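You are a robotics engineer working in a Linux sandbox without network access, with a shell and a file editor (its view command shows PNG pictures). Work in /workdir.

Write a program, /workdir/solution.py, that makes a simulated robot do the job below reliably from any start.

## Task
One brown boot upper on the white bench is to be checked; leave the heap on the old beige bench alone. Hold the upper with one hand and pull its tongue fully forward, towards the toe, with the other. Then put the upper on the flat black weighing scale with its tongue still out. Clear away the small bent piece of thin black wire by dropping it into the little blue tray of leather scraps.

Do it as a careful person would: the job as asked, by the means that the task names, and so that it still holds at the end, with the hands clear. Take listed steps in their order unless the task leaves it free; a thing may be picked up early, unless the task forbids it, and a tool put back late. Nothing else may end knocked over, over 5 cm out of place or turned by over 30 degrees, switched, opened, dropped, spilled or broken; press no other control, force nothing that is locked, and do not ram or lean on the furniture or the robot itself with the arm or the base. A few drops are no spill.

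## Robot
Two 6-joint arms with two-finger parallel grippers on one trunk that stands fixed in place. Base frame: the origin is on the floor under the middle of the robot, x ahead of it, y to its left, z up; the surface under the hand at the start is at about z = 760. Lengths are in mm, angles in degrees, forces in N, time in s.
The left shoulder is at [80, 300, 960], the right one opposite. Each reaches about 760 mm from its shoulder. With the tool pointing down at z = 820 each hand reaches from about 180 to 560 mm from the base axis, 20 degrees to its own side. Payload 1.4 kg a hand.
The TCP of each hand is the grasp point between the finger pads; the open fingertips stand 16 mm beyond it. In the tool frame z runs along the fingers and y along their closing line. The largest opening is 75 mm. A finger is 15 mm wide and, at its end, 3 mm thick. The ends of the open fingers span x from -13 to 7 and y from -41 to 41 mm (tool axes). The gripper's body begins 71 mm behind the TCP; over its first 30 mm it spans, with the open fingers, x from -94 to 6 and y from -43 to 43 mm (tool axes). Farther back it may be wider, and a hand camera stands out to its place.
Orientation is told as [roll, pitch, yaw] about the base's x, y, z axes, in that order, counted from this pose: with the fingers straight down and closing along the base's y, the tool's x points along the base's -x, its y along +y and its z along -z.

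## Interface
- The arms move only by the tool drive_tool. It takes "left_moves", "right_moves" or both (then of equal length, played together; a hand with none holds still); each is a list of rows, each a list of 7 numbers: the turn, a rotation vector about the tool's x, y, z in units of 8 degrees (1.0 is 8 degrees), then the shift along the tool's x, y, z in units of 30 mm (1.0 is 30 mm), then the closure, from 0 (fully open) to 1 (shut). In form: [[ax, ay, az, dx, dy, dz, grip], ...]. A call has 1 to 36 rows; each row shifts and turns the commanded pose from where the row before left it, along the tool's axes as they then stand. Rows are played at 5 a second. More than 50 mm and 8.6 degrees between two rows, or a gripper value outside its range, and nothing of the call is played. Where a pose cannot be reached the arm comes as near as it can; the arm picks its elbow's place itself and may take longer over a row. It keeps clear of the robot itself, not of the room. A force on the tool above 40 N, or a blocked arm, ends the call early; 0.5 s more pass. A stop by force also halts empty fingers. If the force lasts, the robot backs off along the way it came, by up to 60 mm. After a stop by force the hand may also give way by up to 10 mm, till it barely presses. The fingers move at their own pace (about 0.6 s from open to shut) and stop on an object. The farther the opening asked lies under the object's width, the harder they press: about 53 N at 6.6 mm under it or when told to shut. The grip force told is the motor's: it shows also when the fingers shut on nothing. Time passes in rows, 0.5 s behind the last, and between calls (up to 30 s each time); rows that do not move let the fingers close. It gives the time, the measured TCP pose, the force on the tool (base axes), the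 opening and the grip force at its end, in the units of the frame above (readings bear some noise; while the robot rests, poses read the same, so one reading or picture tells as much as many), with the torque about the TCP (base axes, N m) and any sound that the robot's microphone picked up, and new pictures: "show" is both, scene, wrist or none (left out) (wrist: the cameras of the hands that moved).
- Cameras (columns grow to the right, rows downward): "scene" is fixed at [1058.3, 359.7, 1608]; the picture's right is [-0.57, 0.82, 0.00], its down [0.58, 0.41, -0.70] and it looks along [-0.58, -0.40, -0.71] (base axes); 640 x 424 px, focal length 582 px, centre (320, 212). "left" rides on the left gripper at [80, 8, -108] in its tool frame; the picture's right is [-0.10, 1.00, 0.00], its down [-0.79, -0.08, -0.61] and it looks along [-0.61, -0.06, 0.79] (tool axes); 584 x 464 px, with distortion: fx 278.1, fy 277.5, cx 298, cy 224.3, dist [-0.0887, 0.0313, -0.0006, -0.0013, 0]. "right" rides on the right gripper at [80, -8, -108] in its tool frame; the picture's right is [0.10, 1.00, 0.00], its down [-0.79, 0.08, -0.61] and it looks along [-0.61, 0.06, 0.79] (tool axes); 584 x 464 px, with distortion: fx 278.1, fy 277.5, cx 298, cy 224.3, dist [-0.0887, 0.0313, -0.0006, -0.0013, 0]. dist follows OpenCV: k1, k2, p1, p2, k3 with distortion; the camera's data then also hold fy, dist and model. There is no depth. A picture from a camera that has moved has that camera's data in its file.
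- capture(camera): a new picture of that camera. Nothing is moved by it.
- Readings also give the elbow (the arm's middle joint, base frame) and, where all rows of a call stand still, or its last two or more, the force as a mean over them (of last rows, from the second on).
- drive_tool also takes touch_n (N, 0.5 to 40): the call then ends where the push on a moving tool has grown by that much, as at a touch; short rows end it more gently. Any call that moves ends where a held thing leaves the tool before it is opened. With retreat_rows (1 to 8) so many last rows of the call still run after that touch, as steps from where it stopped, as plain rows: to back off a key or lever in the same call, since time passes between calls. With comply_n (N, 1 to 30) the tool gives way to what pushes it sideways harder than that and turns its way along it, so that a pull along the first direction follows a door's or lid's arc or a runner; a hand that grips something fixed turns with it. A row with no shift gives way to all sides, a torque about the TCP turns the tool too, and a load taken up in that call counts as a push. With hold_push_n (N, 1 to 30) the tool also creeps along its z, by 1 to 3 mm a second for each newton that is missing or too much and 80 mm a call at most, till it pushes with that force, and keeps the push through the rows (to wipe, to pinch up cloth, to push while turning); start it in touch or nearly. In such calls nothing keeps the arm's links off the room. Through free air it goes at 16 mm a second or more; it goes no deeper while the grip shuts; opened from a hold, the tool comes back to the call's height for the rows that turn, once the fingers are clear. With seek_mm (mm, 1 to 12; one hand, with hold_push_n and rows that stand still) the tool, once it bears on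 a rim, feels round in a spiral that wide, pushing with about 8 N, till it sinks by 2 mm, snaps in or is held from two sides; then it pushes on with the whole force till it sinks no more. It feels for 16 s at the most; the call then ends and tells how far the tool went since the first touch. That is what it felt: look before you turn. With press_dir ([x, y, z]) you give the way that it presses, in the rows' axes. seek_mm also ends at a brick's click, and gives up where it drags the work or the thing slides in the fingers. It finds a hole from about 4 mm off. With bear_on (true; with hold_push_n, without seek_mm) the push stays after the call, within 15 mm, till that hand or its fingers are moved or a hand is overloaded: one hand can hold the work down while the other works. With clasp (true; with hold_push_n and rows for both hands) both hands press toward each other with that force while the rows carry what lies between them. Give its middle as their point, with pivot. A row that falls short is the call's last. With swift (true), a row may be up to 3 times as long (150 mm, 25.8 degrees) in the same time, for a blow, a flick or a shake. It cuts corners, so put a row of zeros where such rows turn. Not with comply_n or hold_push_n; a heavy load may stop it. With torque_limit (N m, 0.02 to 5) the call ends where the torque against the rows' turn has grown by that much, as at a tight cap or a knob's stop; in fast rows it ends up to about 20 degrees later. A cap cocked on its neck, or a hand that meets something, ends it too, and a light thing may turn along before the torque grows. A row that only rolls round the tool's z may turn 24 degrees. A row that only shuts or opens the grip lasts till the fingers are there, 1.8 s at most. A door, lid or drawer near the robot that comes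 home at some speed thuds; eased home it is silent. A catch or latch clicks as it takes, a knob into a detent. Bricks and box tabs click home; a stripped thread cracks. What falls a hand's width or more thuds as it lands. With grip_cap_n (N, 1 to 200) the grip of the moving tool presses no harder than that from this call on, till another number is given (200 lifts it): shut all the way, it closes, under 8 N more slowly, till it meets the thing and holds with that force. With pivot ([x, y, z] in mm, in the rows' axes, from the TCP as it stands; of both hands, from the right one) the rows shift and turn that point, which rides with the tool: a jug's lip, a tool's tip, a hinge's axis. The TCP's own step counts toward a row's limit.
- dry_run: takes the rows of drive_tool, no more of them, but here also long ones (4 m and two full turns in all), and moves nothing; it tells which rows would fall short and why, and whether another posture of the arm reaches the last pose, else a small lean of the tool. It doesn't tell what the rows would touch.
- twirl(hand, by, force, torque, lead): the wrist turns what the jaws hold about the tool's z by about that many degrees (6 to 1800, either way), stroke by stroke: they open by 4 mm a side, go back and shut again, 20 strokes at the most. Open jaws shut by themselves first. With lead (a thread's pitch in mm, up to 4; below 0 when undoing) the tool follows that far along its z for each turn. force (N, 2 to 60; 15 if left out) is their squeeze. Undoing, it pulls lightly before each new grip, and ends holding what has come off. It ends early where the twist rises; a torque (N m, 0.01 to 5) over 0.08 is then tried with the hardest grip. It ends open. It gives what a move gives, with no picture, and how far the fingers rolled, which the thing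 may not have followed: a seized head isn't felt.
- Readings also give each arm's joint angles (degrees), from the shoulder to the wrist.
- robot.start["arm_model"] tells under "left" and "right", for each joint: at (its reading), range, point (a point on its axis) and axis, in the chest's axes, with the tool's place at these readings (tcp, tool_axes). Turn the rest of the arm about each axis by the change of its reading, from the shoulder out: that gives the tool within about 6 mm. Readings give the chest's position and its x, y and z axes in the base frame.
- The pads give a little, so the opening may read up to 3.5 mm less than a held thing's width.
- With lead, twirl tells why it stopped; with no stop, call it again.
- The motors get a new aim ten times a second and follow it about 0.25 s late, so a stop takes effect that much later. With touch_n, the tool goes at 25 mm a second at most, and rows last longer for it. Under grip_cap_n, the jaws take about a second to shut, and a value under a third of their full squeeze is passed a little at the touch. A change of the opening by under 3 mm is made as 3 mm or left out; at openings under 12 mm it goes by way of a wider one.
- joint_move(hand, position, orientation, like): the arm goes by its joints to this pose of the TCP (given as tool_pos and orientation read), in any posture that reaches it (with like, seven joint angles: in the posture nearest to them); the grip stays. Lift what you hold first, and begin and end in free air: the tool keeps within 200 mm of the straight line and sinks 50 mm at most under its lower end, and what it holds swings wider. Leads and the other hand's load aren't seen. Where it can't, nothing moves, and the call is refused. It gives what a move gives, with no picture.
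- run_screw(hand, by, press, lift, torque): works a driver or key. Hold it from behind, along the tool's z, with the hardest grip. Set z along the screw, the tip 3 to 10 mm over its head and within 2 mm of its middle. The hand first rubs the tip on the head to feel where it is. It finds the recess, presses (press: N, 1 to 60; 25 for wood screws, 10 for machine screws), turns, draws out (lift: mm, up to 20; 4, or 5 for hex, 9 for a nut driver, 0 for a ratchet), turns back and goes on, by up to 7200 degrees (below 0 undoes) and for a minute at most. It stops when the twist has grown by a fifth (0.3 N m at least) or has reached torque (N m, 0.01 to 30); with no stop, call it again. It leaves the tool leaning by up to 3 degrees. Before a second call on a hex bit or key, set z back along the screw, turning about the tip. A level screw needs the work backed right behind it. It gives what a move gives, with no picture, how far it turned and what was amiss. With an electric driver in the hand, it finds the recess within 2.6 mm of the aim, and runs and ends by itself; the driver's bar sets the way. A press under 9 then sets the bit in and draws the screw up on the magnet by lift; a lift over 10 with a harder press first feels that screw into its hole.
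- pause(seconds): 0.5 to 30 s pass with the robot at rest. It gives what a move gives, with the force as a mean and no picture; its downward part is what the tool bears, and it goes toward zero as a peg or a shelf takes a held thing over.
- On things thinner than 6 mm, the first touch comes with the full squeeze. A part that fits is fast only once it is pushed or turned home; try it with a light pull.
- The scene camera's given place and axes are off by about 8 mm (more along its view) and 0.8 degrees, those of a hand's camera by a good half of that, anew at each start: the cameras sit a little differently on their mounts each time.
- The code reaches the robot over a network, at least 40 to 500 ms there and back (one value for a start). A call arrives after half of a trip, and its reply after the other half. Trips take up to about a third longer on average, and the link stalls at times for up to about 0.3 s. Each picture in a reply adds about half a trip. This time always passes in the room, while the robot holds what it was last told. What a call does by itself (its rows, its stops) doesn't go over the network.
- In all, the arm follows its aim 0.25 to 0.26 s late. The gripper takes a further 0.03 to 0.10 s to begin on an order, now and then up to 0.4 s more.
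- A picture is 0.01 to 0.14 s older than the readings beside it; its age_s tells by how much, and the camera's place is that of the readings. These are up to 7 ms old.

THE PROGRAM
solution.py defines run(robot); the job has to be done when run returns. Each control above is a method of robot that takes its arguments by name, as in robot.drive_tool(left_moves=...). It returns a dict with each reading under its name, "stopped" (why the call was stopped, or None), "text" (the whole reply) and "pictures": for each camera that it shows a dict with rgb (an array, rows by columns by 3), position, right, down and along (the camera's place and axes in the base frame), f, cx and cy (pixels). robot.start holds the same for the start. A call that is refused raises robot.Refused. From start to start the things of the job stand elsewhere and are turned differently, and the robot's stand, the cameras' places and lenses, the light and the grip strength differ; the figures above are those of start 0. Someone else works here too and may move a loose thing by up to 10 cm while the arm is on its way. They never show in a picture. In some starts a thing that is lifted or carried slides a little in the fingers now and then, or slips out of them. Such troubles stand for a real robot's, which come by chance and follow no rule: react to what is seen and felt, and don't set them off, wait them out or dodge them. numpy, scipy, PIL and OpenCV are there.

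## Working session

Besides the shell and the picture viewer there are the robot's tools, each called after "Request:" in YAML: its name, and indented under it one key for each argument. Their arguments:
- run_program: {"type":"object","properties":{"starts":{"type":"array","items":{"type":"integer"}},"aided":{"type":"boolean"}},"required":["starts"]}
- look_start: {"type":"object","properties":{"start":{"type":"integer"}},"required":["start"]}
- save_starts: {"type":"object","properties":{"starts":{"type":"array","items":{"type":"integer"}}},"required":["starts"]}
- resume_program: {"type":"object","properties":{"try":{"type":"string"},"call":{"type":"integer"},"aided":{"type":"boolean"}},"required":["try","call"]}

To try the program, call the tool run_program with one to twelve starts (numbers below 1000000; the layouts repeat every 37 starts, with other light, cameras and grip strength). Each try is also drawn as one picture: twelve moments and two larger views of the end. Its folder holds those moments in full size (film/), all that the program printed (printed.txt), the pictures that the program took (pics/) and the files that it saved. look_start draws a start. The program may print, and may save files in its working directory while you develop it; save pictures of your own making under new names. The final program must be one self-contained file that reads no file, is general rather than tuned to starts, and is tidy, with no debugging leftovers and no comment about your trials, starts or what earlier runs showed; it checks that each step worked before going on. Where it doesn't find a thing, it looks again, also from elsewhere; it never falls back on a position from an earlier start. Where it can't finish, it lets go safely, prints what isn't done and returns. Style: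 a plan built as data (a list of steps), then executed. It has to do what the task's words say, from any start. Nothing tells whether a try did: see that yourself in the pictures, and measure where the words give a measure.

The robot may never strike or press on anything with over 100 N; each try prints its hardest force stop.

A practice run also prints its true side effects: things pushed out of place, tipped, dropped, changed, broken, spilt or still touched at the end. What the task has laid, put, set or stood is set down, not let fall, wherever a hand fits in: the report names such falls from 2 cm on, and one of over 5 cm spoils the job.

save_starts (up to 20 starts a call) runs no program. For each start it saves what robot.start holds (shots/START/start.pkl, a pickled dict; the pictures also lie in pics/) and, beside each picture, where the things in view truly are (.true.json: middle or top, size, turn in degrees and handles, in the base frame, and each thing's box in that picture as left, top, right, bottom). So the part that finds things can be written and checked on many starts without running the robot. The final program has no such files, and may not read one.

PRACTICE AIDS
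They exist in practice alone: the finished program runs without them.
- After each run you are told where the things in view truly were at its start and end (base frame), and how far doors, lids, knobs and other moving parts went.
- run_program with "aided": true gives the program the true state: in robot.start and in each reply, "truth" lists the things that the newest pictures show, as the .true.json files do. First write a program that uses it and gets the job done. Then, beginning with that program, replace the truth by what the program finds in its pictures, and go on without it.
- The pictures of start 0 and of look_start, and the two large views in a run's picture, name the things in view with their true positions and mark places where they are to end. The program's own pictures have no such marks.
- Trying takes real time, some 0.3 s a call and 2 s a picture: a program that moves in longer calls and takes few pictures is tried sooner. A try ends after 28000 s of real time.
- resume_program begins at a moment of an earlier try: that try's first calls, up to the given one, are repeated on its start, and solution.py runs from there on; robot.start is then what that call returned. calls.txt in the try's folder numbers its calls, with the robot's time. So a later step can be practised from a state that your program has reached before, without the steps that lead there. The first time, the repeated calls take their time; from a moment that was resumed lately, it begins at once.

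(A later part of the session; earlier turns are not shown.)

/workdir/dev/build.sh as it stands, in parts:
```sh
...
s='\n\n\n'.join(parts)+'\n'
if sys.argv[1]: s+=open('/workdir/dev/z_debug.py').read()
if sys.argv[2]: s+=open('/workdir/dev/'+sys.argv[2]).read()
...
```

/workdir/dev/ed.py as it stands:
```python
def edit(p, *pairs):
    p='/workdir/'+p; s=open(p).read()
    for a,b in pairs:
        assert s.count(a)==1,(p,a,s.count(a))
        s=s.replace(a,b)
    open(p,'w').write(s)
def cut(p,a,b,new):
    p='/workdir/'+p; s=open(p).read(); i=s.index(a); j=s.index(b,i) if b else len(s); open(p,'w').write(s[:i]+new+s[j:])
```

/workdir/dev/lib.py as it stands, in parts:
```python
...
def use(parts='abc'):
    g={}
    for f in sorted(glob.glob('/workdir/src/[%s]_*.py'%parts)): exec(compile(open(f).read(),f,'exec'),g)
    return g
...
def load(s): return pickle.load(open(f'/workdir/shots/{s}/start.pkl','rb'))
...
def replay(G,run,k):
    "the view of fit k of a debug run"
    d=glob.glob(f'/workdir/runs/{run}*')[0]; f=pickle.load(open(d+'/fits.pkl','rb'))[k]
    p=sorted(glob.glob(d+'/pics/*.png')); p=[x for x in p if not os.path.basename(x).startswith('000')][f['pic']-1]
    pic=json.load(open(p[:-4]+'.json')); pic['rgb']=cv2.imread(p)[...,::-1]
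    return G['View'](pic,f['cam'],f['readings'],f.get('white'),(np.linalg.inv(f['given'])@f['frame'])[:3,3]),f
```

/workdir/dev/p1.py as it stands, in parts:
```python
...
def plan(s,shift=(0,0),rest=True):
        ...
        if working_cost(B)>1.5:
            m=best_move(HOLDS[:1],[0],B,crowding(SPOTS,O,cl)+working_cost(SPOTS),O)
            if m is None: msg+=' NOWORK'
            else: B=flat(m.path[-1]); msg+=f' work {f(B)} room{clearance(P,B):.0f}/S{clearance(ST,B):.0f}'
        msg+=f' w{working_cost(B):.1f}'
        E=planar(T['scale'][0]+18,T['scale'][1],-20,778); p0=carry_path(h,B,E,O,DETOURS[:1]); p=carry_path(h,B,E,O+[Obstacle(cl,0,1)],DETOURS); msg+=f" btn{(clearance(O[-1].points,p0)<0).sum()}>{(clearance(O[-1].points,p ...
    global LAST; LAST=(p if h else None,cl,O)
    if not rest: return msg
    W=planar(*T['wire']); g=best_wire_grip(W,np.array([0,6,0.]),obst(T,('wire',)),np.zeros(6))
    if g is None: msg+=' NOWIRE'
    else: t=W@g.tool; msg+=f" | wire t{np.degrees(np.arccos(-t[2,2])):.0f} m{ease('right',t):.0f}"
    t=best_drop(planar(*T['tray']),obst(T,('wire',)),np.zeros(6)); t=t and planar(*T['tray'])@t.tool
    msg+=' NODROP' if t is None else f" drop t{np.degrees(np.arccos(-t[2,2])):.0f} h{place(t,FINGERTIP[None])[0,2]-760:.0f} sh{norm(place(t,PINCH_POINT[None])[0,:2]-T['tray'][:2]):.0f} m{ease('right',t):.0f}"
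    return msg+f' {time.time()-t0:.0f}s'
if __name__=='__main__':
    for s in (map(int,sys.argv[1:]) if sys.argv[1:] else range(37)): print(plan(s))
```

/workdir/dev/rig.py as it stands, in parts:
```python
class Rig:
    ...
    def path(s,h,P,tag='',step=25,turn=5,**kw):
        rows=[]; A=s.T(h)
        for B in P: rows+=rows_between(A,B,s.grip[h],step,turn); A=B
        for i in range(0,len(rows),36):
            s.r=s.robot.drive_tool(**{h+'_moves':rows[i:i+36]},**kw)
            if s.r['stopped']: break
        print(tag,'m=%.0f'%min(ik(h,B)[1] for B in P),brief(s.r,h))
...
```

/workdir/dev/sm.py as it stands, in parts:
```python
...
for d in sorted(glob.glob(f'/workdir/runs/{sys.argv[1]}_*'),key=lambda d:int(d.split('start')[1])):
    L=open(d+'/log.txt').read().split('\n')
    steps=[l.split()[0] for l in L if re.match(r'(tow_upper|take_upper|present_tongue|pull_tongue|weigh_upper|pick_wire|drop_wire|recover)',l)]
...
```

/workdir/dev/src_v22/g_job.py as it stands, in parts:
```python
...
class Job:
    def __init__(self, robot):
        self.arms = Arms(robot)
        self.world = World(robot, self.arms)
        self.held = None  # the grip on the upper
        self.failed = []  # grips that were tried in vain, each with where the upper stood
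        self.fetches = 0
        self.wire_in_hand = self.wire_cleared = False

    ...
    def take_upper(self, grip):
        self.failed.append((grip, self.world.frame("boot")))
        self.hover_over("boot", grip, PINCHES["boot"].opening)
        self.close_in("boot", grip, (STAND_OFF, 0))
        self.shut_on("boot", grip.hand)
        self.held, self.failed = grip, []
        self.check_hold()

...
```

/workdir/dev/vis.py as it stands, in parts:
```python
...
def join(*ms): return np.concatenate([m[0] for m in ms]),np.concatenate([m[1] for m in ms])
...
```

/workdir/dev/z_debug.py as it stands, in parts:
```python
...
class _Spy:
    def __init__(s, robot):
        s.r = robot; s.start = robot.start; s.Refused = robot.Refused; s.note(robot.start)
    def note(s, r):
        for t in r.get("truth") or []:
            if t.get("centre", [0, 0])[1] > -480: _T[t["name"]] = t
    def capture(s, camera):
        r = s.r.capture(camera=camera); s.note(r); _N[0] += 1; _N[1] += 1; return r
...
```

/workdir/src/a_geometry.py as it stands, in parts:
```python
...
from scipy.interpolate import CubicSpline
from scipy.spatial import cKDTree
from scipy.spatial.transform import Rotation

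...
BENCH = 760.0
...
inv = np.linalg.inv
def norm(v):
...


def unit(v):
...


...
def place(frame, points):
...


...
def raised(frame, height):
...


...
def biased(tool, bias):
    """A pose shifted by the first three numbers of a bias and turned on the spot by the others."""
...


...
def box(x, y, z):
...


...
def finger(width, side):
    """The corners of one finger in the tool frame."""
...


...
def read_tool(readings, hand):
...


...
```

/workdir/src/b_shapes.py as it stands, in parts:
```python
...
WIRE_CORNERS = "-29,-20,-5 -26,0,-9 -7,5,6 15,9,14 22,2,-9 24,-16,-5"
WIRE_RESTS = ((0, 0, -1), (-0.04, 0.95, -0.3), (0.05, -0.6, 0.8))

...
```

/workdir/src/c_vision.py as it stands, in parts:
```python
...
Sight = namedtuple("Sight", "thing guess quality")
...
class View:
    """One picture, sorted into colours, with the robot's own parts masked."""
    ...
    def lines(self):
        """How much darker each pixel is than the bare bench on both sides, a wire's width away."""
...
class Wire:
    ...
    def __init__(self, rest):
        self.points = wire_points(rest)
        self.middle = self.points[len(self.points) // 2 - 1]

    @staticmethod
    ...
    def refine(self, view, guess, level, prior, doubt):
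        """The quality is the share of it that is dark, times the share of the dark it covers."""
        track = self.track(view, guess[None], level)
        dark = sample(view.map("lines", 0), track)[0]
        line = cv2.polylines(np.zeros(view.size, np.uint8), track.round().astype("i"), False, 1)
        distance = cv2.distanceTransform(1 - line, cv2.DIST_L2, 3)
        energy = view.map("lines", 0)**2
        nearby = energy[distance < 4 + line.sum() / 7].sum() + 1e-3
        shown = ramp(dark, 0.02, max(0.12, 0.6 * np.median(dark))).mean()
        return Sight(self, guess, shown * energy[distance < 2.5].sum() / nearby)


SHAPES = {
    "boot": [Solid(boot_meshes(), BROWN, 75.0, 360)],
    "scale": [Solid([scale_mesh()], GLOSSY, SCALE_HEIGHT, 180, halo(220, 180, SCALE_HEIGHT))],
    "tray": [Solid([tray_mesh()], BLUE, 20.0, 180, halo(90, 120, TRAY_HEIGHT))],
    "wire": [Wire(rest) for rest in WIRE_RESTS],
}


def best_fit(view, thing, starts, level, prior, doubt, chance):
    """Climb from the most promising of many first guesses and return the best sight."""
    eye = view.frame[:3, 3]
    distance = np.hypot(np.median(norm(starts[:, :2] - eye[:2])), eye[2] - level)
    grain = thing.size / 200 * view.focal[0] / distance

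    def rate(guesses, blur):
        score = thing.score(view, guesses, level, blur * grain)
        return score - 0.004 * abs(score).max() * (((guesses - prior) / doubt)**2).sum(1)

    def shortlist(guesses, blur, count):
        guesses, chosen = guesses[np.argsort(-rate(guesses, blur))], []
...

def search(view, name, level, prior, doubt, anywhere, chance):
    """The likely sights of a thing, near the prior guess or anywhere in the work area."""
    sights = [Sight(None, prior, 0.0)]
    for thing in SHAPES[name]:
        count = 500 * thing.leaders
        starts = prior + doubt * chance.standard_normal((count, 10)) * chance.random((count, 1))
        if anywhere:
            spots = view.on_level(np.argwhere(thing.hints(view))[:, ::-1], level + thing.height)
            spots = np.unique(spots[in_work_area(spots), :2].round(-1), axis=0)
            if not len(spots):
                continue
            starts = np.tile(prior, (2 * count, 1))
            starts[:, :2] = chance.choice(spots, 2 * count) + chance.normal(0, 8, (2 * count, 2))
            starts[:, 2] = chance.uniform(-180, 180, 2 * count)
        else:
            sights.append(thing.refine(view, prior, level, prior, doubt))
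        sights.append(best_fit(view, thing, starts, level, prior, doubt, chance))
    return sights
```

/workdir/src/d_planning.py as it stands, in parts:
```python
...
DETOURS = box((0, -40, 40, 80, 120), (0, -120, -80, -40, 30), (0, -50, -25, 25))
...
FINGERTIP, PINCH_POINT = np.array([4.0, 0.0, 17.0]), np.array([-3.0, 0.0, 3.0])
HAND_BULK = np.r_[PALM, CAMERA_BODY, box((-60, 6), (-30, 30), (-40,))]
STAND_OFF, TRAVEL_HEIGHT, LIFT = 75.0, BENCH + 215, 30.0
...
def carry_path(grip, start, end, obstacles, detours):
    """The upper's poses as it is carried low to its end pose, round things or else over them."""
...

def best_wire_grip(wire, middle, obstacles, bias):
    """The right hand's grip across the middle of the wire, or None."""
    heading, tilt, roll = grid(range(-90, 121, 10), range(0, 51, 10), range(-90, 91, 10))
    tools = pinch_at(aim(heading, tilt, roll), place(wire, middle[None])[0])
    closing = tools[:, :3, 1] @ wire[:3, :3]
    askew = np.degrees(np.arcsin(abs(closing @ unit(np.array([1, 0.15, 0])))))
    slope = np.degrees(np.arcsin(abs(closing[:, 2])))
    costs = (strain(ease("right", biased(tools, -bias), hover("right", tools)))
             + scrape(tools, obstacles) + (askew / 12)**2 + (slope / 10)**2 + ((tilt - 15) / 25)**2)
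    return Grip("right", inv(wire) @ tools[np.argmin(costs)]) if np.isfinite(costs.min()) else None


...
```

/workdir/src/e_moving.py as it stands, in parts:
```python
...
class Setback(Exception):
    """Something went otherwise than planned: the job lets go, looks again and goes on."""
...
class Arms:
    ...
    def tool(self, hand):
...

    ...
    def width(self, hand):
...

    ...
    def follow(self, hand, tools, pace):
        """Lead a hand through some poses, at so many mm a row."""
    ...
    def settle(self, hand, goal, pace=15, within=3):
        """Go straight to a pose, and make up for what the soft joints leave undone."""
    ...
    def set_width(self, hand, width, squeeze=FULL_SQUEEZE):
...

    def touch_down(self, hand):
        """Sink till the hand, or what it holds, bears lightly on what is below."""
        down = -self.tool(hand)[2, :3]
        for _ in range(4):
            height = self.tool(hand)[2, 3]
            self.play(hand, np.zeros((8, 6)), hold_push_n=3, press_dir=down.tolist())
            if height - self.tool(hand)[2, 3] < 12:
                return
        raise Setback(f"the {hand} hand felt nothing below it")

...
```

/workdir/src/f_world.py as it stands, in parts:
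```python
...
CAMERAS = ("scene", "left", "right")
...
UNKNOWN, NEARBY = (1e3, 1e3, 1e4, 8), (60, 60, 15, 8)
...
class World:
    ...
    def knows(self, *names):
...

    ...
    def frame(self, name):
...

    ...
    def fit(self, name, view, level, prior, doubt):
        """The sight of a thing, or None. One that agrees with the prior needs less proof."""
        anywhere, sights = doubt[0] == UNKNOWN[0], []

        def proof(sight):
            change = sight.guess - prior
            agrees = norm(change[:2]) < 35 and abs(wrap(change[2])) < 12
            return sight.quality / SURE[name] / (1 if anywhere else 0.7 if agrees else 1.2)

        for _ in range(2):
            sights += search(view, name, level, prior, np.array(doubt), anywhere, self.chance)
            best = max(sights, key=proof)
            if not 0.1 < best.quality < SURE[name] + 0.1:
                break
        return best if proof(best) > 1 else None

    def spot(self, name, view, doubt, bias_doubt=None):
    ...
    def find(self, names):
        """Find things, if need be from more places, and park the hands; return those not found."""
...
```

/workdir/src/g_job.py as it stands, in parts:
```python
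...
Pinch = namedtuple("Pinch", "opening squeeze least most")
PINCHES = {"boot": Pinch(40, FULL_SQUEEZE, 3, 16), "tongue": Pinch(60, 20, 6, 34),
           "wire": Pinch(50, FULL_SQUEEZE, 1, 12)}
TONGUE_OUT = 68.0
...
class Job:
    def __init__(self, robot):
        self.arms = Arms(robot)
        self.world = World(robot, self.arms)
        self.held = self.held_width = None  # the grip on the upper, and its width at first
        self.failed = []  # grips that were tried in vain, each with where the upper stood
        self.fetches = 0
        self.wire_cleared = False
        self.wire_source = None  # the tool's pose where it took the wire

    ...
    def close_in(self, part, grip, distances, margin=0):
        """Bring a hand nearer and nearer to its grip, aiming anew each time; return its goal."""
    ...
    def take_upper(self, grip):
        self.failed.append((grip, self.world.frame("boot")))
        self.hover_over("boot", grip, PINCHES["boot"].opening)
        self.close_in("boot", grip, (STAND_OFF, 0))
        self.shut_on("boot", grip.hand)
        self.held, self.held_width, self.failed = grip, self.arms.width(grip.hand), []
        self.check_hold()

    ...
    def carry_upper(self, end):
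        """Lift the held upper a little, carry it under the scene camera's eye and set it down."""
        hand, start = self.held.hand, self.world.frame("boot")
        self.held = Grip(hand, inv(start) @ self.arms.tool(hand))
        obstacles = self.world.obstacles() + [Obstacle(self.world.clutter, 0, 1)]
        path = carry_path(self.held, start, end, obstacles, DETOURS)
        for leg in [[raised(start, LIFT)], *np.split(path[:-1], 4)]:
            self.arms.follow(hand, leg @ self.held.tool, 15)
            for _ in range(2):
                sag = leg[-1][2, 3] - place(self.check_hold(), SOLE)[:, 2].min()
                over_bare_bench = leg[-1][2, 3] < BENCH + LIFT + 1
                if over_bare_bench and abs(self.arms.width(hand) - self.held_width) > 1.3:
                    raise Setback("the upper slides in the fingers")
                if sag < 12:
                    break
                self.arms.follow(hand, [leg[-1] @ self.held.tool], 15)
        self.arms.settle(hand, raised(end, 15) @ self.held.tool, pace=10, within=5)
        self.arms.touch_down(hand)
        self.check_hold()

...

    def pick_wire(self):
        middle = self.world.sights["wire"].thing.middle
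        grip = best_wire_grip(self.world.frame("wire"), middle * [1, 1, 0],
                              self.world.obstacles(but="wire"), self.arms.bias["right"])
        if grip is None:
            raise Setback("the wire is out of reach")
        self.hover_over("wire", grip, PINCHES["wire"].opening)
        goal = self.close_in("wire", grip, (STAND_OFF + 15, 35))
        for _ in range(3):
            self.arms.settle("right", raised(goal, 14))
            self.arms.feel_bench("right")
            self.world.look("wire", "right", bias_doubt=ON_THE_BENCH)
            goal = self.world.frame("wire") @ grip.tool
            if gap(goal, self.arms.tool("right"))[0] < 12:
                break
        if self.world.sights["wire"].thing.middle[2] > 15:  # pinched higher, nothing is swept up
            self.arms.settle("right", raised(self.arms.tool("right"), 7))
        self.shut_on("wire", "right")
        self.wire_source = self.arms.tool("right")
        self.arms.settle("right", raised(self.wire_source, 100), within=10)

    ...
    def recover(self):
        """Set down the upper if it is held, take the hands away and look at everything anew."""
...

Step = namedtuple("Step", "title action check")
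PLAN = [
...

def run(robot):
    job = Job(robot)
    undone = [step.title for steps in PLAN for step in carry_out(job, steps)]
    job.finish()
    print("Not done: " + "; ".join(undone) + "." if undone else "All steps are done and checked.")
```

View /workdir/viz/a.png

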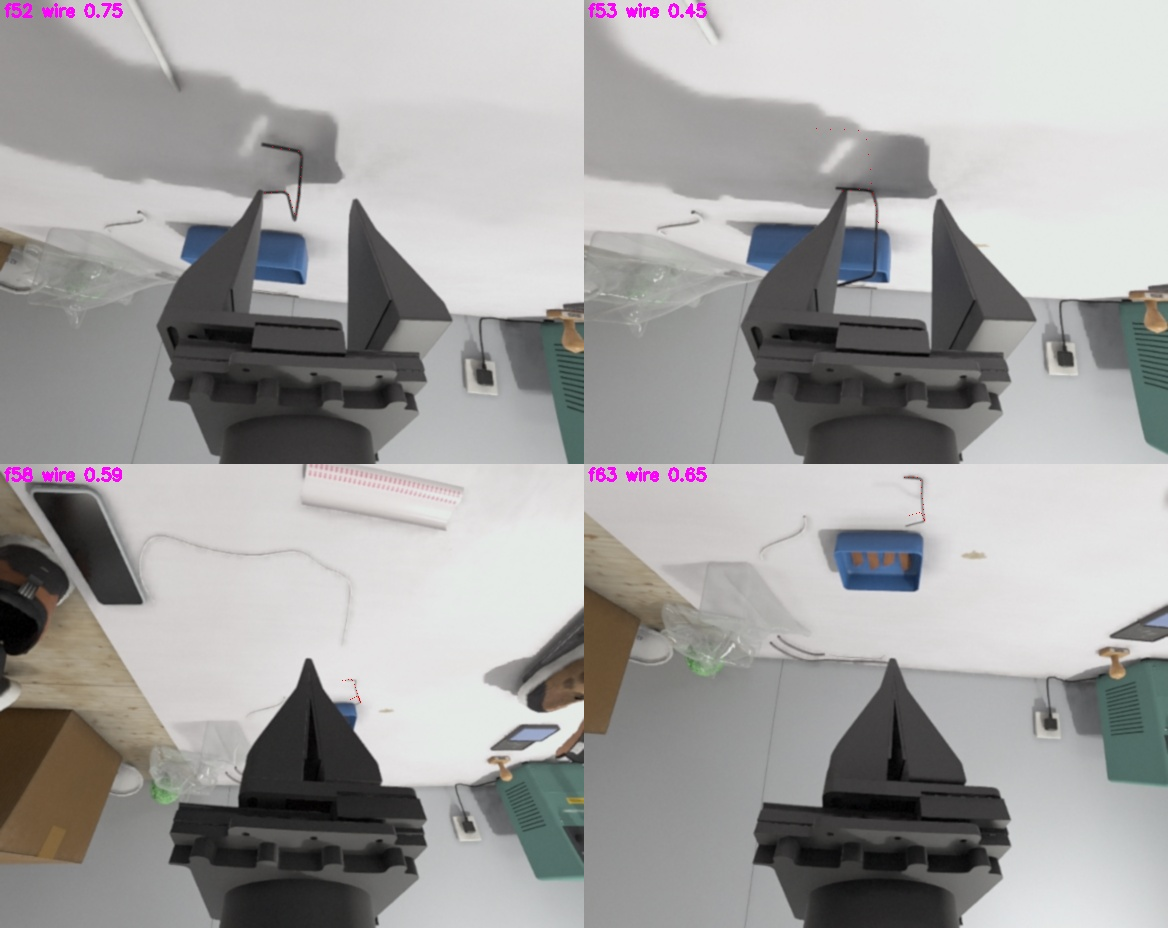

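```bash
cd /workdir/dev; export OMP_NUM_THREADS=1 OPENBLAS_NUM_THREADS=1; cat > t_w.py <<'E'
# wire fits before each touch-down, against the height that the touch told
from lib import *
import re
from scipy.spatial.transform import Rotation
G=use('abcdef'); globals().update({k:v for k,v in G.items() if not k.startswith('__')})
def cases():
    out=[]
    for d in sorted(glob.glob('/workdir/runs/02[2-9]*')+glob.glob('/workdir/runs/03*')):
        if not os.path.exists(d+'/log.txt'): continue
        L=open(d+'/log.txt').read().split('\n'); ks=None
        for l in L:
            if l.startswith('pick_wire'): ks=[]
            elif ks is not None and 'wire/right' in l: ks.append(int(re.search(r'f(\d+) ',l).group(1)))
            elif ks is not None and 'hold_push_n' in l:
                m=re.search(r' r\[(.*?)\]\[(.*?)\]',l); last=(np.array(m.group(1).split(),float),np.array(m.group(2).split(),float)); ks2=list(ks)
                nxt=L[L.index(l)+1]
                if 'hold_push_n' not in nxt: out.append((os.path.basename(d),ks2,last)); ks=None
            elif l.startswith('!!'): ks=None
    return out
if os.path.exists('/tmp/wv.pkl') and len(sys.argv)<2: D=pickle.load(open('/tmp/wv.pkl','rb'))
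else:
    D=[]
    for run,ks,last in cases():
        d='/workdir/runs/'+run; F=pickle.load(open(d+'/fits.pkl','rb'))
        P=[x for x in sorted(glob.glob(d+'/pics/*.png'),key=lambda x:int(os.path.basename(x).split('_')[0])) if not os.path.basename(x).startswith('000')]
        D.append((run,[(P[F[k]['pic']-1],F[k]) for k in ks],last))
    pickle.dump(D,open('/tmp/wv.pkl','wb'))
def view(p,f):
    pic=json.load(open(p[:-4]+'.json')); pic['rgb']=cv2.imread(p)[...,::-1]
    return View(pic,f['cam'],f['readings'],f.get('white'),(np.linalg.inv(f['given'])@f['frame'])[:3,3])
class W(World):
    def __init__(s): s.chance=np.random.default_rng(0)
if __name__=='__main__':
  E0=[];E1=[];t0=time.time()
  for run,fs,(pos,ori) in D:
    prior=fs[0][1]['prior'].copy(); w=W(); zs=[]; qs=[]
    for p,f in fs:
        s=w.fit('wire',view(p,f),760.,prior,f['doubt'])
        if s: prior=s.guess.copy()
        zs.append(prior[6]); qs.append(s.quality if s else 0)
    T=read_tool({'right_tool_pos':pos,'right_orientation':ori},'right'); b=prior[4:].copy(); b[2]=0
    z=760-place(biased(T,b),np.r_[finger(50,1),finger(50,-1)])[:,2].min()
    E0.append(fs[-1][1]['guess'][6]-z); E1.append(zs[-1]-z)
    if '-q' not in os.environ.get('Q',''): print(run[:12],f'true{z:6.1f} old{E0[-1]:6.1f} new',np.array(zs)-z,' '.join(f'{q:.2f}' for q in qs))
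  for E in (E0,E1): print(f'mean {np.mean(E):.1f} sd {np.std(E):.1f} max {np.max(E):.1f} min {np.min(E):.1f}')
  print(time.time()-t0)
E
python t_w.py new; python - <<'E'
from lib import *
G=use('ab'); from scipy.spatial import ConvexHull
C=G['table'](G['WIRE_CORNERS']); L=np.linalg.norm(np.diff(C,axis=0),axis=1); com=((C[1:]+C[:-1])/2*L[:,None]).sum(0)/L.sum(); print(com)
H=ConvexHull(C)
for s,e in zip(H.simplices,H.equations):
    n=e[:3]; h=-(com@n+e[3]); p=com+h*n; T=C[s]; m=[]
    for i in range(3):
        a,b,c=T[i],T[(i+1)%3],T[(i+2)%3]; u=np.cross(n,b-a); u/=np.linalg.norm(u); u*=np.sign(u@(c-a)); m.append(u@(p-a))
    print(s,np.round(n,2).tolist(),f'com height {h:.1f} margin {min(m):.1f} height {np.ptp(C@n):.0f}')
E
```

```text
022_start12 true   3.1 old   2.1 new [-4.5  0.3  2.7] 0.97 0.94 0.77
022_start3 true   1.0 old   5.3 new [-3.6 -1.2  5.7] 0.96 0.96 0.92
022_start33 true   4.0 old  -1.5 new [1.3 3.3 3.6] 0.97 0.92 0.94
022_start34 true  -1.3 old   6.8 new [4.8 9.7 7.9] 0.97 0.94 0.94
023_start112 true  -5.8 old  -0.3 new [ 3.7  9.8 11.7] 0.99 0.90 0.76
023_start113 true   4.3 old   2.3 new [-5.   5.1  3.4] 0.94 0.90 0.86
023_start115 true  -5.5 old   6.4 new [-2.6  1.4  6.4] 0.96 0.91 0.88
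023_start123 true   3.4 old   2.5 new [-1.2  1.   2.9] 0.97 0.92 0.83
023_start128 true   2.7 old   6.4 new [8.2 7.8 6. ] 0.98 0.95 0.89
023_start129 true   1.2 old   6.7 new [1.2 4.4 5.4] 0.98 0.93 0.87
023_start131 true  -6.0 old   6.2 new [-0.6  5.   6.4] 0.97 0.94 0.88
023_start134 true  -8.2 old   4.1 new [7.6 9.7 6.4] 0.98 0.91 0.83
024_start111 true  -1.6 old  -1.5 new [-4.6 -5.  -0.8] 0.98 0.95 0.94
024_start114 true  -0.3 old   5.1 new [-0.   5.4  5.3] 0.95 0.93 0.92
024_start116 true  -1.3 old   5.8 new [4.9 3.  4.8] 0.97 0.91 0.85
024_start116 true   1.4 old   0.8 new [0.4 1.2 2.6] 0.97 0.93 0.87
024_start117 true  -2.3 old   7.9 new [-3.2  1.1  6.6] 0.97 0.94 0.91
024_start118 true  -8.9 old   5.3 new [2.3 2.  5.2 0.5 5.9] 0.96 0.87 0.74 0.88 0.73
024_start119 true  -0.2 old   3.6 new [-8.3 -5.3 -1.6] 0.97 0.94 0.93
024_start122 true  -0.2 old  -0.7 new [-9.8 -6.8 -1.4] 0.94 0.89 0.86
024_start124 true   1.6 old   5.6 new [5.2 5.2 6.1 3.7 6.7] 0.93 0.91 0.66 0.87 0.80
024_start135 true  -1.0 old   4.8 new [0.8 4.5 4.2] 0.95 0.89 0.89
024_start142 true  -0.7 old  13.0 new [ 2.9  7.9 12. ] 0.96 0.92 0.71
025_start120 true  -3.4 old   5.3 new [7.3 4.5 2.2] 0.99 0.93 0.95
025_start121 true  -2.2 old   9.0 new [ 5.2  8.1 11.9  7.8] 0.96 0.88 0.83 0.89
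025_start125 true   0.9 old   2.2 new [-3.6 -1.5  2.6] 0.95 0.90 0.92
025_start126 true  -2.8 old   6.3 new [2.7 3.9 3.9] 0.98 0.91 0.80
025_start127 true -22.5 old  15.5 new [ 9.9 13.3 17.7 10. ] 0.95 0.89 0.68 0.82
025_start127 true -18.2 old  11.1 new [20.6  8.8  7.8] 0.98 0.84 0.69
025_start130 true  -5.0 old   0.2 new [-2.1 -0.7  1.7] 0.98 0.93 0.91
025_start132 true   0.4 old   4.8 new [-4.3 -0.7  6.1] 0.97 0.93 0.92
025_start133 true  -4.9 old  -0.4 new [-0.3 -1.8  2.5] 1.00 0.93 0.94
025_start136 true  -3.1 old   5.2 new [-3.9 -2.4  5.6] 0.96 0.94 0.90
025_start137 true  -2.2 old  -0.9 new [-6.1 -3.3 -2.3] 0.96 0.92 0.93
026_start127 true -18.9 old  17.3 new [ 9.3 15.4 15.5 17.4] 0.94 0.90 0.88 0.73
026_start130 true  -6.0 old   3.5 new [-0.8  6.4  5.5] 0.97 0.91 0.91
026_start138 true  -1.7 old   2.1 new [11.3 15.8  6.2] 0.94 0.90 0.86
026_start139 true  -7.0 old  10.9 new [ 3.7  9.  14.2] 0.98 0.91 0.79
026_start140 true  -3.1 old   3.7 new [0.  3.7 4.2] 0.97 0.91 0.87
026_start141 true  -1.8 old   1.3 new [6.4 4.1 2.1] 1.00 0.93 0.94
mean 4.8 sd 4.3 max 17.3 min -1.5
mean 5.3 sd 4.0 max 17.4 min -2.3
106.43282842636108
[ 0.1  0.3 -0.1]
[3 5 0] [0.04, -0.59, 0.8] com height 6.8 margin 3.1 height 15
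[2 3 0] [-0.32, -0.13, 0.94] com height 7.3 margin 1.4 height 23
[2 1 0] [-0.64, 0.24, 0.73] com height 10.1 margin -2.6 height 33
[2 1 3] [-0.11, 0.98, -0.19] com height 4.3 margin -5.5 height 22
[4 5 0] [0.02, -0.22, -0.98] com height 8.7 margin -5.4 height 24
[4 1 0] [0.01, -0.2, -0.98] com height 8.6 margin 2.6 height 24
[4 3 5] [0.96, 0.16, 0.24] com height 19.1 margin 2.7 height 51
[4 1 3] [-0.04, 0.95, -0.3] com height 3.5 margin 6.0 height 20
```

```bash
cd /workdir/dev; export OMP_NUM_THREADS=1 OPENBLAS_NUM_THREADS=1; cat > t_w2.py <<'E'
from t_w import *
import t_w
from scipy.optimize import least_squares
def polish(self, view, guess, level, prior, doubt, corners=None):
    free=[0,1,2,6,7,8]
    track=self.track(view,guess[None],level)[0]; length=norm(np.diff(track,axis=0)).sum()
    px=np.argwhere(view.lines()>0.06)[:,::-1].astype(float); d=cKDTree(track).query(px)[0]; px=px[d<3+length/10]
    if len(px)<10: return guess
    w=np.sqrt(view.lines()[px[:,1].astype(int),px[:,0].astype(int)]); w/=np.sqrt((w**2).sum()/40); tree=cKDTree(px)
    def res(v):
        g=guess.copy(); g[free]=v; t=self.track(view,g[None],level)[0]; t=np.linspace(t[:-1],t[1:],4,endpoint=False,axis=1).reshape(-1,2)
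        return np.r_[w*cKDTree(t).query(px)[0]/1.5, tree.query(t[::4])[0]/1.5, ((g-prior)/doubt)[free]]
    g=guess.copy(); g[free]=least_squares(res,guess[free],loss='soft_l1',f_scale=2,diff_step=None,x_scale=5,max_nfev=25).x; return g
if __name__=='__main__':
  E=[];t0=time.time(); thing=SHAPES['wire'][0]; V=[]
  for run,fs,(pos,ori) in D:
    T=read_tool({'right_tool_pos':pos,'right_orientation':ori},'right'); e=[]
    if fs[0][1]['truth']['bent wire tie']['centre'][2]!=774: continue
    prior=fs[0][1]['prior']
    for p,f in fs:
        g=polish(thing,view(p,f),f['guess'],760.,prior,f['doubt']); prior=g; e.append(g[6])
    b=g[4:].copy(); b[2]=0; z=760-place(biased(T,b),np.r_[finger(50,1),finger(50,-1)])[:,2].min(); E.append((e[0]-z,e[1]-z,e[-1]-z))
  E=np.array(E); print(E.T, E.mean(0),E.std(0),time.time()-t0)
E
python t_w2.py
```

```text
[[-11.2  -6.3  -0.8   1.4  -1.5 -13.7  -3.3 -10.4   1.9  -4.9   1.5  -2.1  -8.3  -7.2  -5.3  -6.5  -4.7 -16.8 -12.5   1.7  -5.   -3.7   4.4  -3.9  -4.8  -0.3   5.
   -6.6  -8.4  -6.3  -4.9  -5.6   1.   -5.9   5.4  -1.1  -6.3  -1.8]
 [ -5.4  -7.3  -3.9   3.5  -3.5  -5.9  -7.6  -3.8   0.6  -4.4  -1.6  -1.5  -9.9  -2.2  -3.4  -5.1 -11.1 -14.2 -14.6  -1.6  -6.8  -1.1   1.5  -4.4  -6.9  -0.8   1.2
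   -7.8  -6.8  -9.   -5.3  -4.7   6.4  -8.5   3.3  -0.7  -5.5  -5.2]
 [ -3.9  -3.9  -0.9   2.9  -1.1  -4.   -5.3  -2.7  -1.1  -4.7  -1.5  -5.   -3.4  -0.3  -1.9   0.2  -4.3  -7.7 -13.8  -1.4  -3.2  -1.4   0.4  -1.5  -4.2  -0.3   2.9
   -3.6  -3.8  -3.4   0.5  -3.9   2.6  -3.8  -1.5   0.9  -5.4  -5.7]] [-4.2 -4.3 -2.6] [5.  4.5 3.1] 26.75853943824768
```

```bash
cd /workdir; python - <<'E'
import re
L=open('runs/026_start140/log.txt').read().split('\n'); on=0;n=0
for i,l in enumerate(L):
    if l.startswith('shut_on boot'): on=1; n+=1
    if n>7: break
    if on and not l.startswith(('shut_on','recover')): print(re.sub(r"\{'grip.*| b\[.*?\]",'',l)[:120])
    if l.startswith(('let_go','pull_t')): on=0
E
```

```text
   c36 t86 n3 r[496 -62 878][-5 -34 17] F[0 0 2] w11.5 m23 
  f17 boot/scene q0.82 [420 -45 -169 5] h0 T[416 -54 -169 2] z0 tilt1 
carry_upper [400 -160 -90]
   c38 t89 n3 r[491 -65 887][-6 -32 17] F[-1 -1 -4] w10.2 m21   
  f18 boot/scene q0.79 [418 -36 -177 4] h9 T[412 -43 -177 2] z6 tilt2 
!! Setback the upper slides in the fingers
   c40 t92 n8 r[495 -63 878][-5 -33 17] F[-1 -1 3] w10.2 m21 {'hold_push_n': 3}  
let_go
   c56 t125 n3 r[495 -61 877][-4 -34 7] F[-2 -1 1] w11.5 m21 
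  f26 boot/scene q0.81 [418 -29 182 4] h-0 T[418 -38 -178 2] z0 tilt1 
carry_upper [400 -160 -80]
   c58 t127 n2 r[490 -64 890][-5 -32 7] F[-4 -3 -4] w10.2 m18   
  f27 boot/scene q0.80 [419 -21 -187 4] h13 T[417 -28 173 2] z10 tilt2 
!! Setback the upper slides in the fingers
   c60 t131 n8 r[495 -61 879][-5 -33 7] F[-0 0 -1] w10.2 m19 {'hold_push_n': 3}  
let_go
   c75 t162 n3 r[497 -57 878][-4 -34 -3] F[2 1 3] w12.0 m17 
  f35 boot/scene q0.82 [424 -14 172 3] h1 T[423 -23 172 1] z0 tilt1 
carry_upper [400 -160 -80]
   c77 t165 n3 r[492 -61 888][-5 -32 -3] F[-2 -1 -4] w10.5 m16   
  f36 boot/scene q0.83 [427 -5 162 3] h10 T[426 -12 162 1] z8 tilt1 
!! Setback the upper slides in the fingers
   c79 t168 n8 r[496 -58 879][-4 -33 -3] F[0 0 0] w10.5 m16 {'hold_push_n': 3}  
let_go
   c95 t200 n3 r[498 -55 875][-3 -34 -14] F[-1 1 2] w11.8 m14 
  f44 boot/scene q0.83 [433 -1 161 3] h-3 T[433 -7 161 1] z0 tilt1 
carry_upper [400 -160 -80]
   c97 t202 n2 r[493 -59 890][-5 -32 -13] F[-2 -1 -4] w10.5 m12   
  f45 boot/scene q0.79 [438 4 152 3] h15 T[438 0 152 1] z13 tilt1 
!! Setback the upper slides in the fingers
   c99 t206 n8 r[497 -56 876][-4 -33 -14] F[-4 -4 -1] w10.5 m13 {'hold_push_n': 3}  
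   c100 t208 n8 r[498 -56 875][-4 -33 -14] F[1 2 4] w10.5 m13 {'hold_push_n': 3}  
let_go
   c116 t239 n3 r[501 -52 877][-2 -33 -24] F[-1 0 2] w11.8 m9 
  f53 boot/scene q0.78 [447 9 151 3] h-0 T[445 5 151 1] z0 tilt1 
carry_upper [400 -160 -90]
   c118 t241 n3 r[497 -55 893][-4 -33 -24] F[-6 -5 -3] w10.2 m7   
  f54 boot/scene q0.77 [454 13 142 3] h17 T[454 11 142 1] z16 tilt1 
!! Setback the upper slides in the fingers
   c120 t245 n8 r[500 -53 878][-3 -33 -24] F[4 4 2] w10.2 m8 {'hold_push_n': 3}  
   c121 t247 n8 r[500 -53 877][-3 -33 -24] F[3 4 5] w10.2 m8 {'hold_push_n': 3}  
let_go
   c154 t314 n3 l[500 54 864][5 -26 -31] F[-4 3 0] w10.5 m16 
  f67 boot/scene q0.50 [419 61 156 -2] h-3 T[414 43 158 -0] z-1 tilt3 
carry_upper [400 0 160]
   c156 t317 n3 l[497 56 877][5 -24 -31] F[-1 0 -4] w10.5 m13   
  f68 boot/scene q0.53 [414 58 156 -2] h14 T[410 45 158 -0] z9 tilt4 
   c158 t320 n2 l[502 50 900][8 -26 -32] F[-6 5 -4] w10.5 m11   
  f69 boot/scene q0.60 [420 52 157 -2] h36 T[417 41 159 -0] z35 tilt2 
   c160 t323 n8 l[465 39 908][10 -26 -50] F[6 -4 -1] w10.2 m18   
  f70 boot/scene q0.52 [387 64 140 -2] h44 T[385 53 142 -0] z42 tilt1 
   c162 t327 n5 l[450 26 893][8 -25 -56] F[4 -2 -1] w10.2 m20   
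  f71 boot/scene q0.32 [375 61 133 -2] h30 T[372 50 135 -0] z29 tilt1 
   c164 t330 n5 l[456 14 902][8 -26 -49] F[-8 7 -3] w10.2 m17   
  f72 boot/scene q0.41 [377 38 141 -2] h39 T[375 26 142 -0] z39 tilt1 
   c166 t335 n8 l[483 3 895][8 -24 -30] F[-7 6 -3] w10.2 m7   
  f73 boot/scene q0.61 [398 -3 160 -2] h31 T[397 -12 161 -0] z27 tilt2 
   c168 t338 n2 l[485 4 883][10 -25 -30] F[1 -1 1] w10.2 m8   
   c169 t339 n1 l[485 5 879][10 -24 -31] F[1 -2 0] w10.2 m8   
   c170 t341 n8 l[485 4 866][10 -25 -31] F[2 -3 3] w10.2 m9 {'hold_push_n': 3}  
   c171 t344 n8 l[485 4 866][11 -25 -31] F[4 -3 4] w10.2 m9 {'hold_push_n': 3}  
  f74 boot/scene q0.57 [401 -5 162 -2] h2 T[400 -11 162 -0] z0 tilt1 
let_go
   c187 t374 n3 r[464 -58 878][-2 -34 -13] F[-1 1 3] w11.2 m21 
  f80 boot/scene q0.82 [400 -2 162 2] h1 T[399 -12 162 -0] z0 tilt0 
carry_upper [400 -160 -80]
   c189 t376 n3 r[459 -61 890][-4 -32 -12] F[-1 -1 -4] w10.2 m19   
  f81 boot/scene q0.81 [404 4 154 2] h13 T[404 -5 154 -0] z11 tilt1 
   c191 t379 n3 r[463 -60 904][-6 -33 -4] F[2 1 -2] w10.0 m18   
  f82 boot/scene q0.80 [401 -3 161 2] h27 T[400 -12 161 -0] z25 tilt0 
   c193 t383 n12 r[453 -62 910][-9 -34 27] F[5 3 -1] w10.0 m29   
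  f83 boot/scene q0.80 [374 -45 -168 2] h32 T[375 -52 -169 -0] z24 tilt2 
   c195 t387 n12 r[439 -69 909][-12 -34 58] F[5 4 -2] w10.0 m35   
  f84 boot/scene q0.75 [362 -90 -140 2] h31 T[365 -99 -140 -0] z19 tilt3 
   c197 t391 n12 r[428 -79 909][-12 -32 88] F[-6 -2 -4] w10.0 m34   
  f85 boot/scene q0.56 [374 -132 -110 2] h31 T[376 -142 -110 -0] z24 tilt2 
   c199 t396 n12 r[422 -85 913][-13 -27 118] F[-2 0 -2] w10.0 m27   
  f86 boot/scene q0.64 [404 -156 -82 2] h36 T[408 -167 -80 -0] z32 tilt3 
   c201 t398 n3 r[420 -88 897][-11 -29 119] F[-1 0 0] w10.0 m27   
   c202 t399 n1 r[416 -88 892][-10 -29 118] F[-0 -1 -0] w10.0 m27   
   c203 t401 n8 r[417 -88 875][-10 -29 118] F[0 0 2] w10.0 m29 {'hold_push_n': 3}  
   c204 t404 n8 r[417 -88 874][-10 -29 118] F[1 1 4] w10.0 m29 {'hold_push_n': 3}  
  f87 boot/scene q0.59 [402 -159 -80 2] h-3 T[403 -170 -79 -0] z0 tilt1 
let_go
```

```bash
cd /workdir/dev; export OMP_NUM_THREADS=1 OPENBLAS_NUM_THREADS=1; python - <<'E'
from ed import *
edit('src/a_geometry.py',("from scipy.spatial import cKDTree\n","from scipy.optimize import least_squares\nfrom scipy.spatial import cKDTree\n"))
edit('src/b_shapes.py',("WIRE_RESTS = ((0, 0, -1), (-0.04, 0.95, -0.3), (0.05, -0.6, 0.8))","WIRE_RESTS = ((0, 0, -1), (-0.04, 0.95, -0.3), (0.05, -0.6, 0.8), (-0.32, -0.13, 0.94),\n              (0.96, 0.16, 0.24))"))
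edit('src/c_vision.py',
("        self.middle = self.points[len(self.points) // 2 - 1]\n","        self.middle, self.along = self.points[19], unit(self.points[23] - self.points[11])\n"),
("""        return Sight(self, guess, shown * energy[distance < 2.5].sum() / nearby)
""","""        return Sight(self, guess, shown * energy[distance < 2.5].sum() / nearby)

    def sharpen(self, view, sight, level, prior, doubt):
        \"\"\"Make it cover the dark line to both its ends, which settles how far off it lies.\"\"\"
        track = self.track(view, sight.guess[None], level)[0]
        dark = np.argwhere(view.lines() > 0.06)[:, ::-1]
        dark = dark[cKDTree(track).query(dark)[0] < 3 + norm(np.diff(track, axis=0)).sum() / 10]
        if len(dark) < 10:
            return sight
        weights = view.lines()[dark[:, 1], dark[:, 0]]
        weights, line = np.sqrt(weights * len(track) / weights.sum()), cKDTree(dark)

        def misses(change):
            guess = sight.guess + change * np.minimum(doubt, 5)
            track = self.track(view, guess[None], level)[0]
            dense = cKDTree(np.linspace(track[:-1], track[1:], 5).reshape(-1, 2))
            return np.r_[weights * dense.query(dark)[0] / 1.5, line.query(track)[0] / 1.5,
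                         (guess - prior) / doubt]

        change = least_squares(misses, np.zeros(10), loss="soft_l1", f_scale=2, max_nfev=25).x
        return sight._replace(guess=sight.guess + change * np.minimum(doubt, 5))
"""))
edit('src/f_world.py',
("""        anywhere, sights = doubt[0] == UNKNOWN[0], []
""","""        anywhere, doubt, sights = doubt[0] == UNKNOWN[0], np.array(doubt), []
"""),
("search(view, name, level, prior, np.array(doubt), anywhere","search(view, name, level, prior, doubt, anywhere"),
("""        return best if proof(best) > 1 else None
""","""        if proof(best) <= 1:
            return None
        return best.thing.sharpen(view, best, level, prior, doubt) if name == "wire" else best
"""))
edit('src/d_planning.py',
("""def best_wire_grip(wire, middle, obstacles, bias):""","""def best_wire_grip(wire, shape, obstacles, bias):"""),
("place(wire, middle[None])[0])","place(wire, shape.middle[None] * [1, 1, 0])[0])"),
("abs(closing @ unit(np.array([1, 0.15, 0])))","abs(closing @ shape.along)"),
("box((-60, 6), (-30, 30), (-40,))","box((-60, 6), (-45, 45), (-40,))"))
edit('src/g_job.py',
('"wire": Pinch(50, FULL','"wire": Pinch(66, FULL'),
("        self.held = self.held_width = None  # the grip on the upper, and its width at first\n","        self.held = None  # the grip on the upper\n"),
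("self.held, self.held_width, self.failed = grip, self.arms.width(grip.hand), []","self.held, self.failed = grip, []"),
("        path = carry_path(self.held, start, end, obstacles, DETOURS)\n","        path, widths = carry_path(self.held, start, end, obstacles, DETOURS), []\n"),
("""                over_bare_bench = leg[-1][2, 3] < BENCH + LIFT + 1
                if over_bare_bench and abs(self.arms.width(hand) - self.held_width) > 1.3:
""","""                widths.append(self.arms.width(hand))
                over_bare_bench = leg[-1][2, 3] < BENCH + LIFT + 1
                if over_bare_bench and abs(widths[-1] - widths[0]) > 1.3:
"""),
("""        middle = self.world.sights["wire"].thing.middle
        grip = best_wire_grip(self.world.frame("wire"), middle * [1, 1, 0],
""","""        grip = best_wire_grip(self.world.frame("wire"), self.world.sights["wire"].thing,
"""),
("""        goal = self.close_in("wire", grip, (STAND_OFF + 15, 35))
        for _ in range(3):
            self.arms.settle("right", raised(goal, 14))
""","""        goal = self.close_in("wire", grip, (STAND_OFF + 15, 40))
        for _ in range(3):
            self.arms.follow("right", [raised(self.arms.tool("right"), 5)], 15)
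            self.arms.settle("right", raised(goal, 25))
"""),
("""        if self.world.sights["wire"].thing.middle[2] > 15:  # pinched higher, nothing is swept up
            self.arms.settle("right", raised(self.arms.tool("right"), 7))
""","""        if self.world.sights["wire"].thing.middle[2] > 15:  # clear of the bench, nothing is swept up
            self.arms.settle("right", raised(self.arms.tool("right"), 7))
        else:
            self.arms.set_width("right", 25)
            self.arms.touch_down("right")
"""))
edit('src/g_job.py',("""            self.arms.follow("right", [raised(self.arms.tool("right"), 5)], 15)
""",""),("# clear of the bench, nothing is swept up","# off the bench, nothing is swept up"))
cut('src/g_job.py','Step = namedtuple','def run(robot)','''Step = namedtuple("Step", "title action check setbacks")  # it is given up after so many setbacks
PLAN = [
    [Step("find the upper and the scale", Job.survey, Job.upper_and_scale_found, 2),
     Step("bring the upper within the left hand's reach", Job.fetch_upper, Job.upper_in_reach, 10),
     Step("hold the upper", Job.hold_upper, Job.upper_held, 8),
     Step("stand it in the right hand's reach", Job.present_tongue, Job.tongue_in_reach, 8),
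     Step("pull the tongue fully forward", Job.pull_tongue, Job.tongue_out, 6),
     Step("put the upper on the scale", Job.weigh_upper, Job.upper_on_scale, 8),
     Step("leave it there with its tongue out", Job.release_upper, Job.upper_done, 4)],
    [Step("find the wire and the tray", Job.find_wire, Job.wire_and_tray_found, 2),
     Step("pick up the wire", Job.pick_wire, Job.wire_held, 8),
     Step("drop the wire into the tray", Job.drop_wire, Job.wire_done, 6)],
]
REPEATS = 4


def carry_out(job, steps):
    """Take each step till its check holds, starting over after a setback. Return those not done."""
    setbacks = [0] * len(steps)
    while True:
        try:
            for number, step in enumerate(steps):
                for _ in range(REPEATS):
                    if steps[-1].check(job) or step.check(job):
                        break
                    step.action(job)
                if not (steps[-1].check(job) or step.check(job)):
                    raise Setback("the check fails")
            return []
        except Setback as trouble:
            print(f"Setback in '{step.title}': {trouble}.")
            job.recover()
            setbacks[number] += 1
            if setbacks[number] == step.setbacks:
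                return steps[number:]


''')
edit('dev/p1.py',("np.array([0,6,0.])","SHAPES['wire'][0]"))
edit('dev/z_debug.py',("s.note(robot.start)\n","""s.note(robot.start)
        if len(s.start.get("pictures") or {}) < 3:
            z = [[0] * 7] * 4; r = dict(robot.drive_tool(left_moves=z, right_moves=z))
            r["pictures"] = {c: s.capture(c)["pictures"][c] for c in CAMERAS}; s.start = r
"""))
open('/workdir/dev/x_wire.py','w').write('''
def _prep(job):
    job.world.find(["boot", "scale"])
PLAN = [[Step("prep", _prep, lambda job: job.world.knows("scale"), 1)], PLAN[1]]
''')
E
awk 'length>100{print FILENAME":"FNR": "length}' ../src/*.py; Q=-q python t_w.py; python p1.py | sed 's/ .*| / /' | paste - - ; ./build.sh debug x_wire.py; sed -n '175,190p' ../runs/026_start127/calls.txt | cut -c1-100
```

```text
mean 4.9 sd 4.5 max 17.2 min -1.5
mean -2.2 sd 3.1 max 3.1 min -13.7
193.33884143829346
0 wire t10 m25 drop t55 h42 sh6 m1 1s	1 wire t30 m9 drop t75 h96 sh6 m-3 2s
2 wire t30 m11 drop t80 h102 sh12 m-2 1s	3 wire t30 m7 drop t60 h54 sh6 m-1 1s
4 wire t20 m24 drop t55 h42 sh0 m10 2s	5 wire t10 m11 drop t30 h42 sh0 m34 1s
6 wire t30 m22 drop t45 h42 sh0 m8 1s	7 wire t40 m10 drop t65 h66 sh6 m-3 1s
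8 wire t10 m42 drop t65 h66 sh12 m-2 2s	9 wire t20 m10 drop t45 h42 sh0 m12 1s
10 wire t10 m32 drop t50 h42 sh0 m9 1s	11 wire t20 m31 drop t65 h66 sh6 m-1 1s
12 wire t20 m36 drop t30 h42 sh0 m24 1s	13 wire t30 m3 drop t55 h42 sh6 m1 1s
14 wire t10 m31 drop t30 h42 sh0 m15 1s	15 wire t10 m10 drop t35 h42 sh0 m8 0s
16 wire t30 m24 drop t50 h42 sh0 m8 1s	17 wire t20 m30 drop t80 h102 sh6 m-3 1s
18 wire t10 m41 drop t50 h42 sh0 m8 1s	19 wire t20 m26 drop t40 h42 sh0 m11 1s
20 wire t20 m29 drop t50 h42 sh0 m9 1s	21 wire t30 m21 drop t60 h54 sh6 m1 2s
22 wire t30 m10 drop t60 h54 sh6 m-1 1s	23 wire t40 m7 drop t80 h102 sh12 m-3 1s
24 wire t20 m25 drop t65 h66 sh6 m-2 1s	25 wire t30 m12 drop t60 h54 sh6 m3 1s
26 wire t10 m42 drop t55 h42 sh0 m10 1s	27 wire t10 m38 drop t35 h42 sh0 m12 1s
28 wire t20 m30 drop t40 h42 sh0 m9 1s	29 wire t20 m14 drop t50 h42 sh0 m8 1s
30 wire t20 m19 drop t40 h42 sh0 m13 1s	31 wire t20 m25 drop t75 h96 sh12 m-3 1s
32 wire t20 m22 drop t55 h42 sh0 m8 1s	33 wire t10 m33 drop t45 h42 sh0 m9 1s
34 wire t10 m32 drop t30 h42 sh0 m34 2s	35 wire t10 m31 drop t30 h42 sh0 m17 1s
36 wire t10 m39 drop t55 h42 sh0 m7 1s	
1708 lines
175 323.5 s capture
176 326.2 s capture
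177 331.1 s drive_tool
178 332.1 s drive_tool
179 332.3 s capture
180 334.7 s capture
181 339.9 s drive_tool
182 340.9 s drive_tool
183 341.1 s capture
184 344.6 s capture
185 347.0 s capture
186 351.9 s drive_tool
187 352.9 s drive_tool
188 353.1 s capture
189 356.2 s capture
190 361.3 s drive_tool
```

Request:
resume_program:
  try: "026_start127"
  call: 151
  aided: true

```text
start 127: the program ran to its end; ended at 564 s after 132 calls; force stops 0; side effects: none; picture: runs/027_start127/film.png
truly, at the start (base frame, mm): boot upper middle [591.0, 8.0, 827.0], turned 169.0 degrees; boot tongue middle [589.0, 10.0, 869.0], turned to -0.0 degrees (shut 0.0, open 75.0); kitchen scale pan top [469.0, 210.0, 778.0], turned -90.0 degrees; bent wire tie middle [550.0, -208.0, 774.0], turned -13.0 degrees; scrap tray middle [706.0, -246.0, 777.0], turned 5.0 degrees; kitchen scale tare button middle [365.0, 155.0, 779.0], slid to -0.0 (shut 0.0, open 2.0); strip of arrow stickers middle [263.0, -245.0, 764.0], its own corners [[248.0, -156.0, 760.0], [232.0, -330.0, 760.0], [275.0, -334.0, 771.0], [291.0, -160.0, 771.0]], 89% lying open; kitchen scale middle [451.0, 210.0, 769.0], turned -90.0 degrees; long white string middle [369.0, -386.0, 761.0]; zero key middle [560.0, 333.0, 816.0], slid to -0.0 (shut 0.0, open 6.0)
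truly, at the end (base frame, mm): boot upper middle [476.0, 211.0, 845.0], turned -18.0 degrees; boot tongue middle [549.0, 186.0, 889.0], turned to 75.0 degrees (shut 0.0, open 75.0); kitchen scale pan top [469.0, 210.0, 778.0], turned -90.0 degrees; bent wire tie middle [704.0, -252.0, 776.0], turned -18.0 degrees; scrap tray middle [706.0, -246.0, 777.0], turned 5.0 degrees; strip of arrow stickers middle [263.0, -245.0, 764.0], its own corners [[248.0, -156.0, 760.0], [232.0, -330.0, 760.0], [275.0, -334.0, 771.0], [291.0, -160.0, 771.0]], 89% lying open; long white string middle [369.0, -386.0, 761.0]; kitchen scale tare button middle [365.0, 155.0, 779.0], slid to -0.0 (shut 0.0, open 2.0); kitchen scale middle [451.0, 210.0, 769.0], turned -90.0 degrees; zero key middle [560.0, 333.0, 816.0], slid to -0.0 (shut 0.0, open 6.0); count key middle [560.0, 365.0, 816.0], slid to -0.0 (shut 0.0, open 6.0); mobile phone middle [344.0, -590.0, 765.0], turned -88.0 degrees
truly, parts that move: boot tongue turns from 0 (shut) to 75 (open) degrees: -0 at the start, -0 to 75 on the way, 75 at the end; kitchen scale tare button slides from 0 (shut) to 2 (open) mm: -0 at the start, -0 to -0 on the way, -0 at the end; zero key slides from 0 (shut) to 6 (open) mm: -0 at the start, -0 to -0 on the way, -0 at the end; count key slides from 0 (shut) to 6 (open) mm: -0 at the start, -0 to -0 on the way, -0 at the end
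Setback in 'pick up the wire': the wire is out of reach.
Setback in 'pick up the wire': the right hand does not see the wire where it was.
Setback in 'pick up the wire': the right hand does not see the wire where it was.
Setback in 'pick up the wire': the right hand does not see the wire where it was.
Setback in 'pick up the wire': the right hand does not see the wire where it was.
Setback in 'pick up the wire': the right hand missed the wire.
All steps are done and checked.
```

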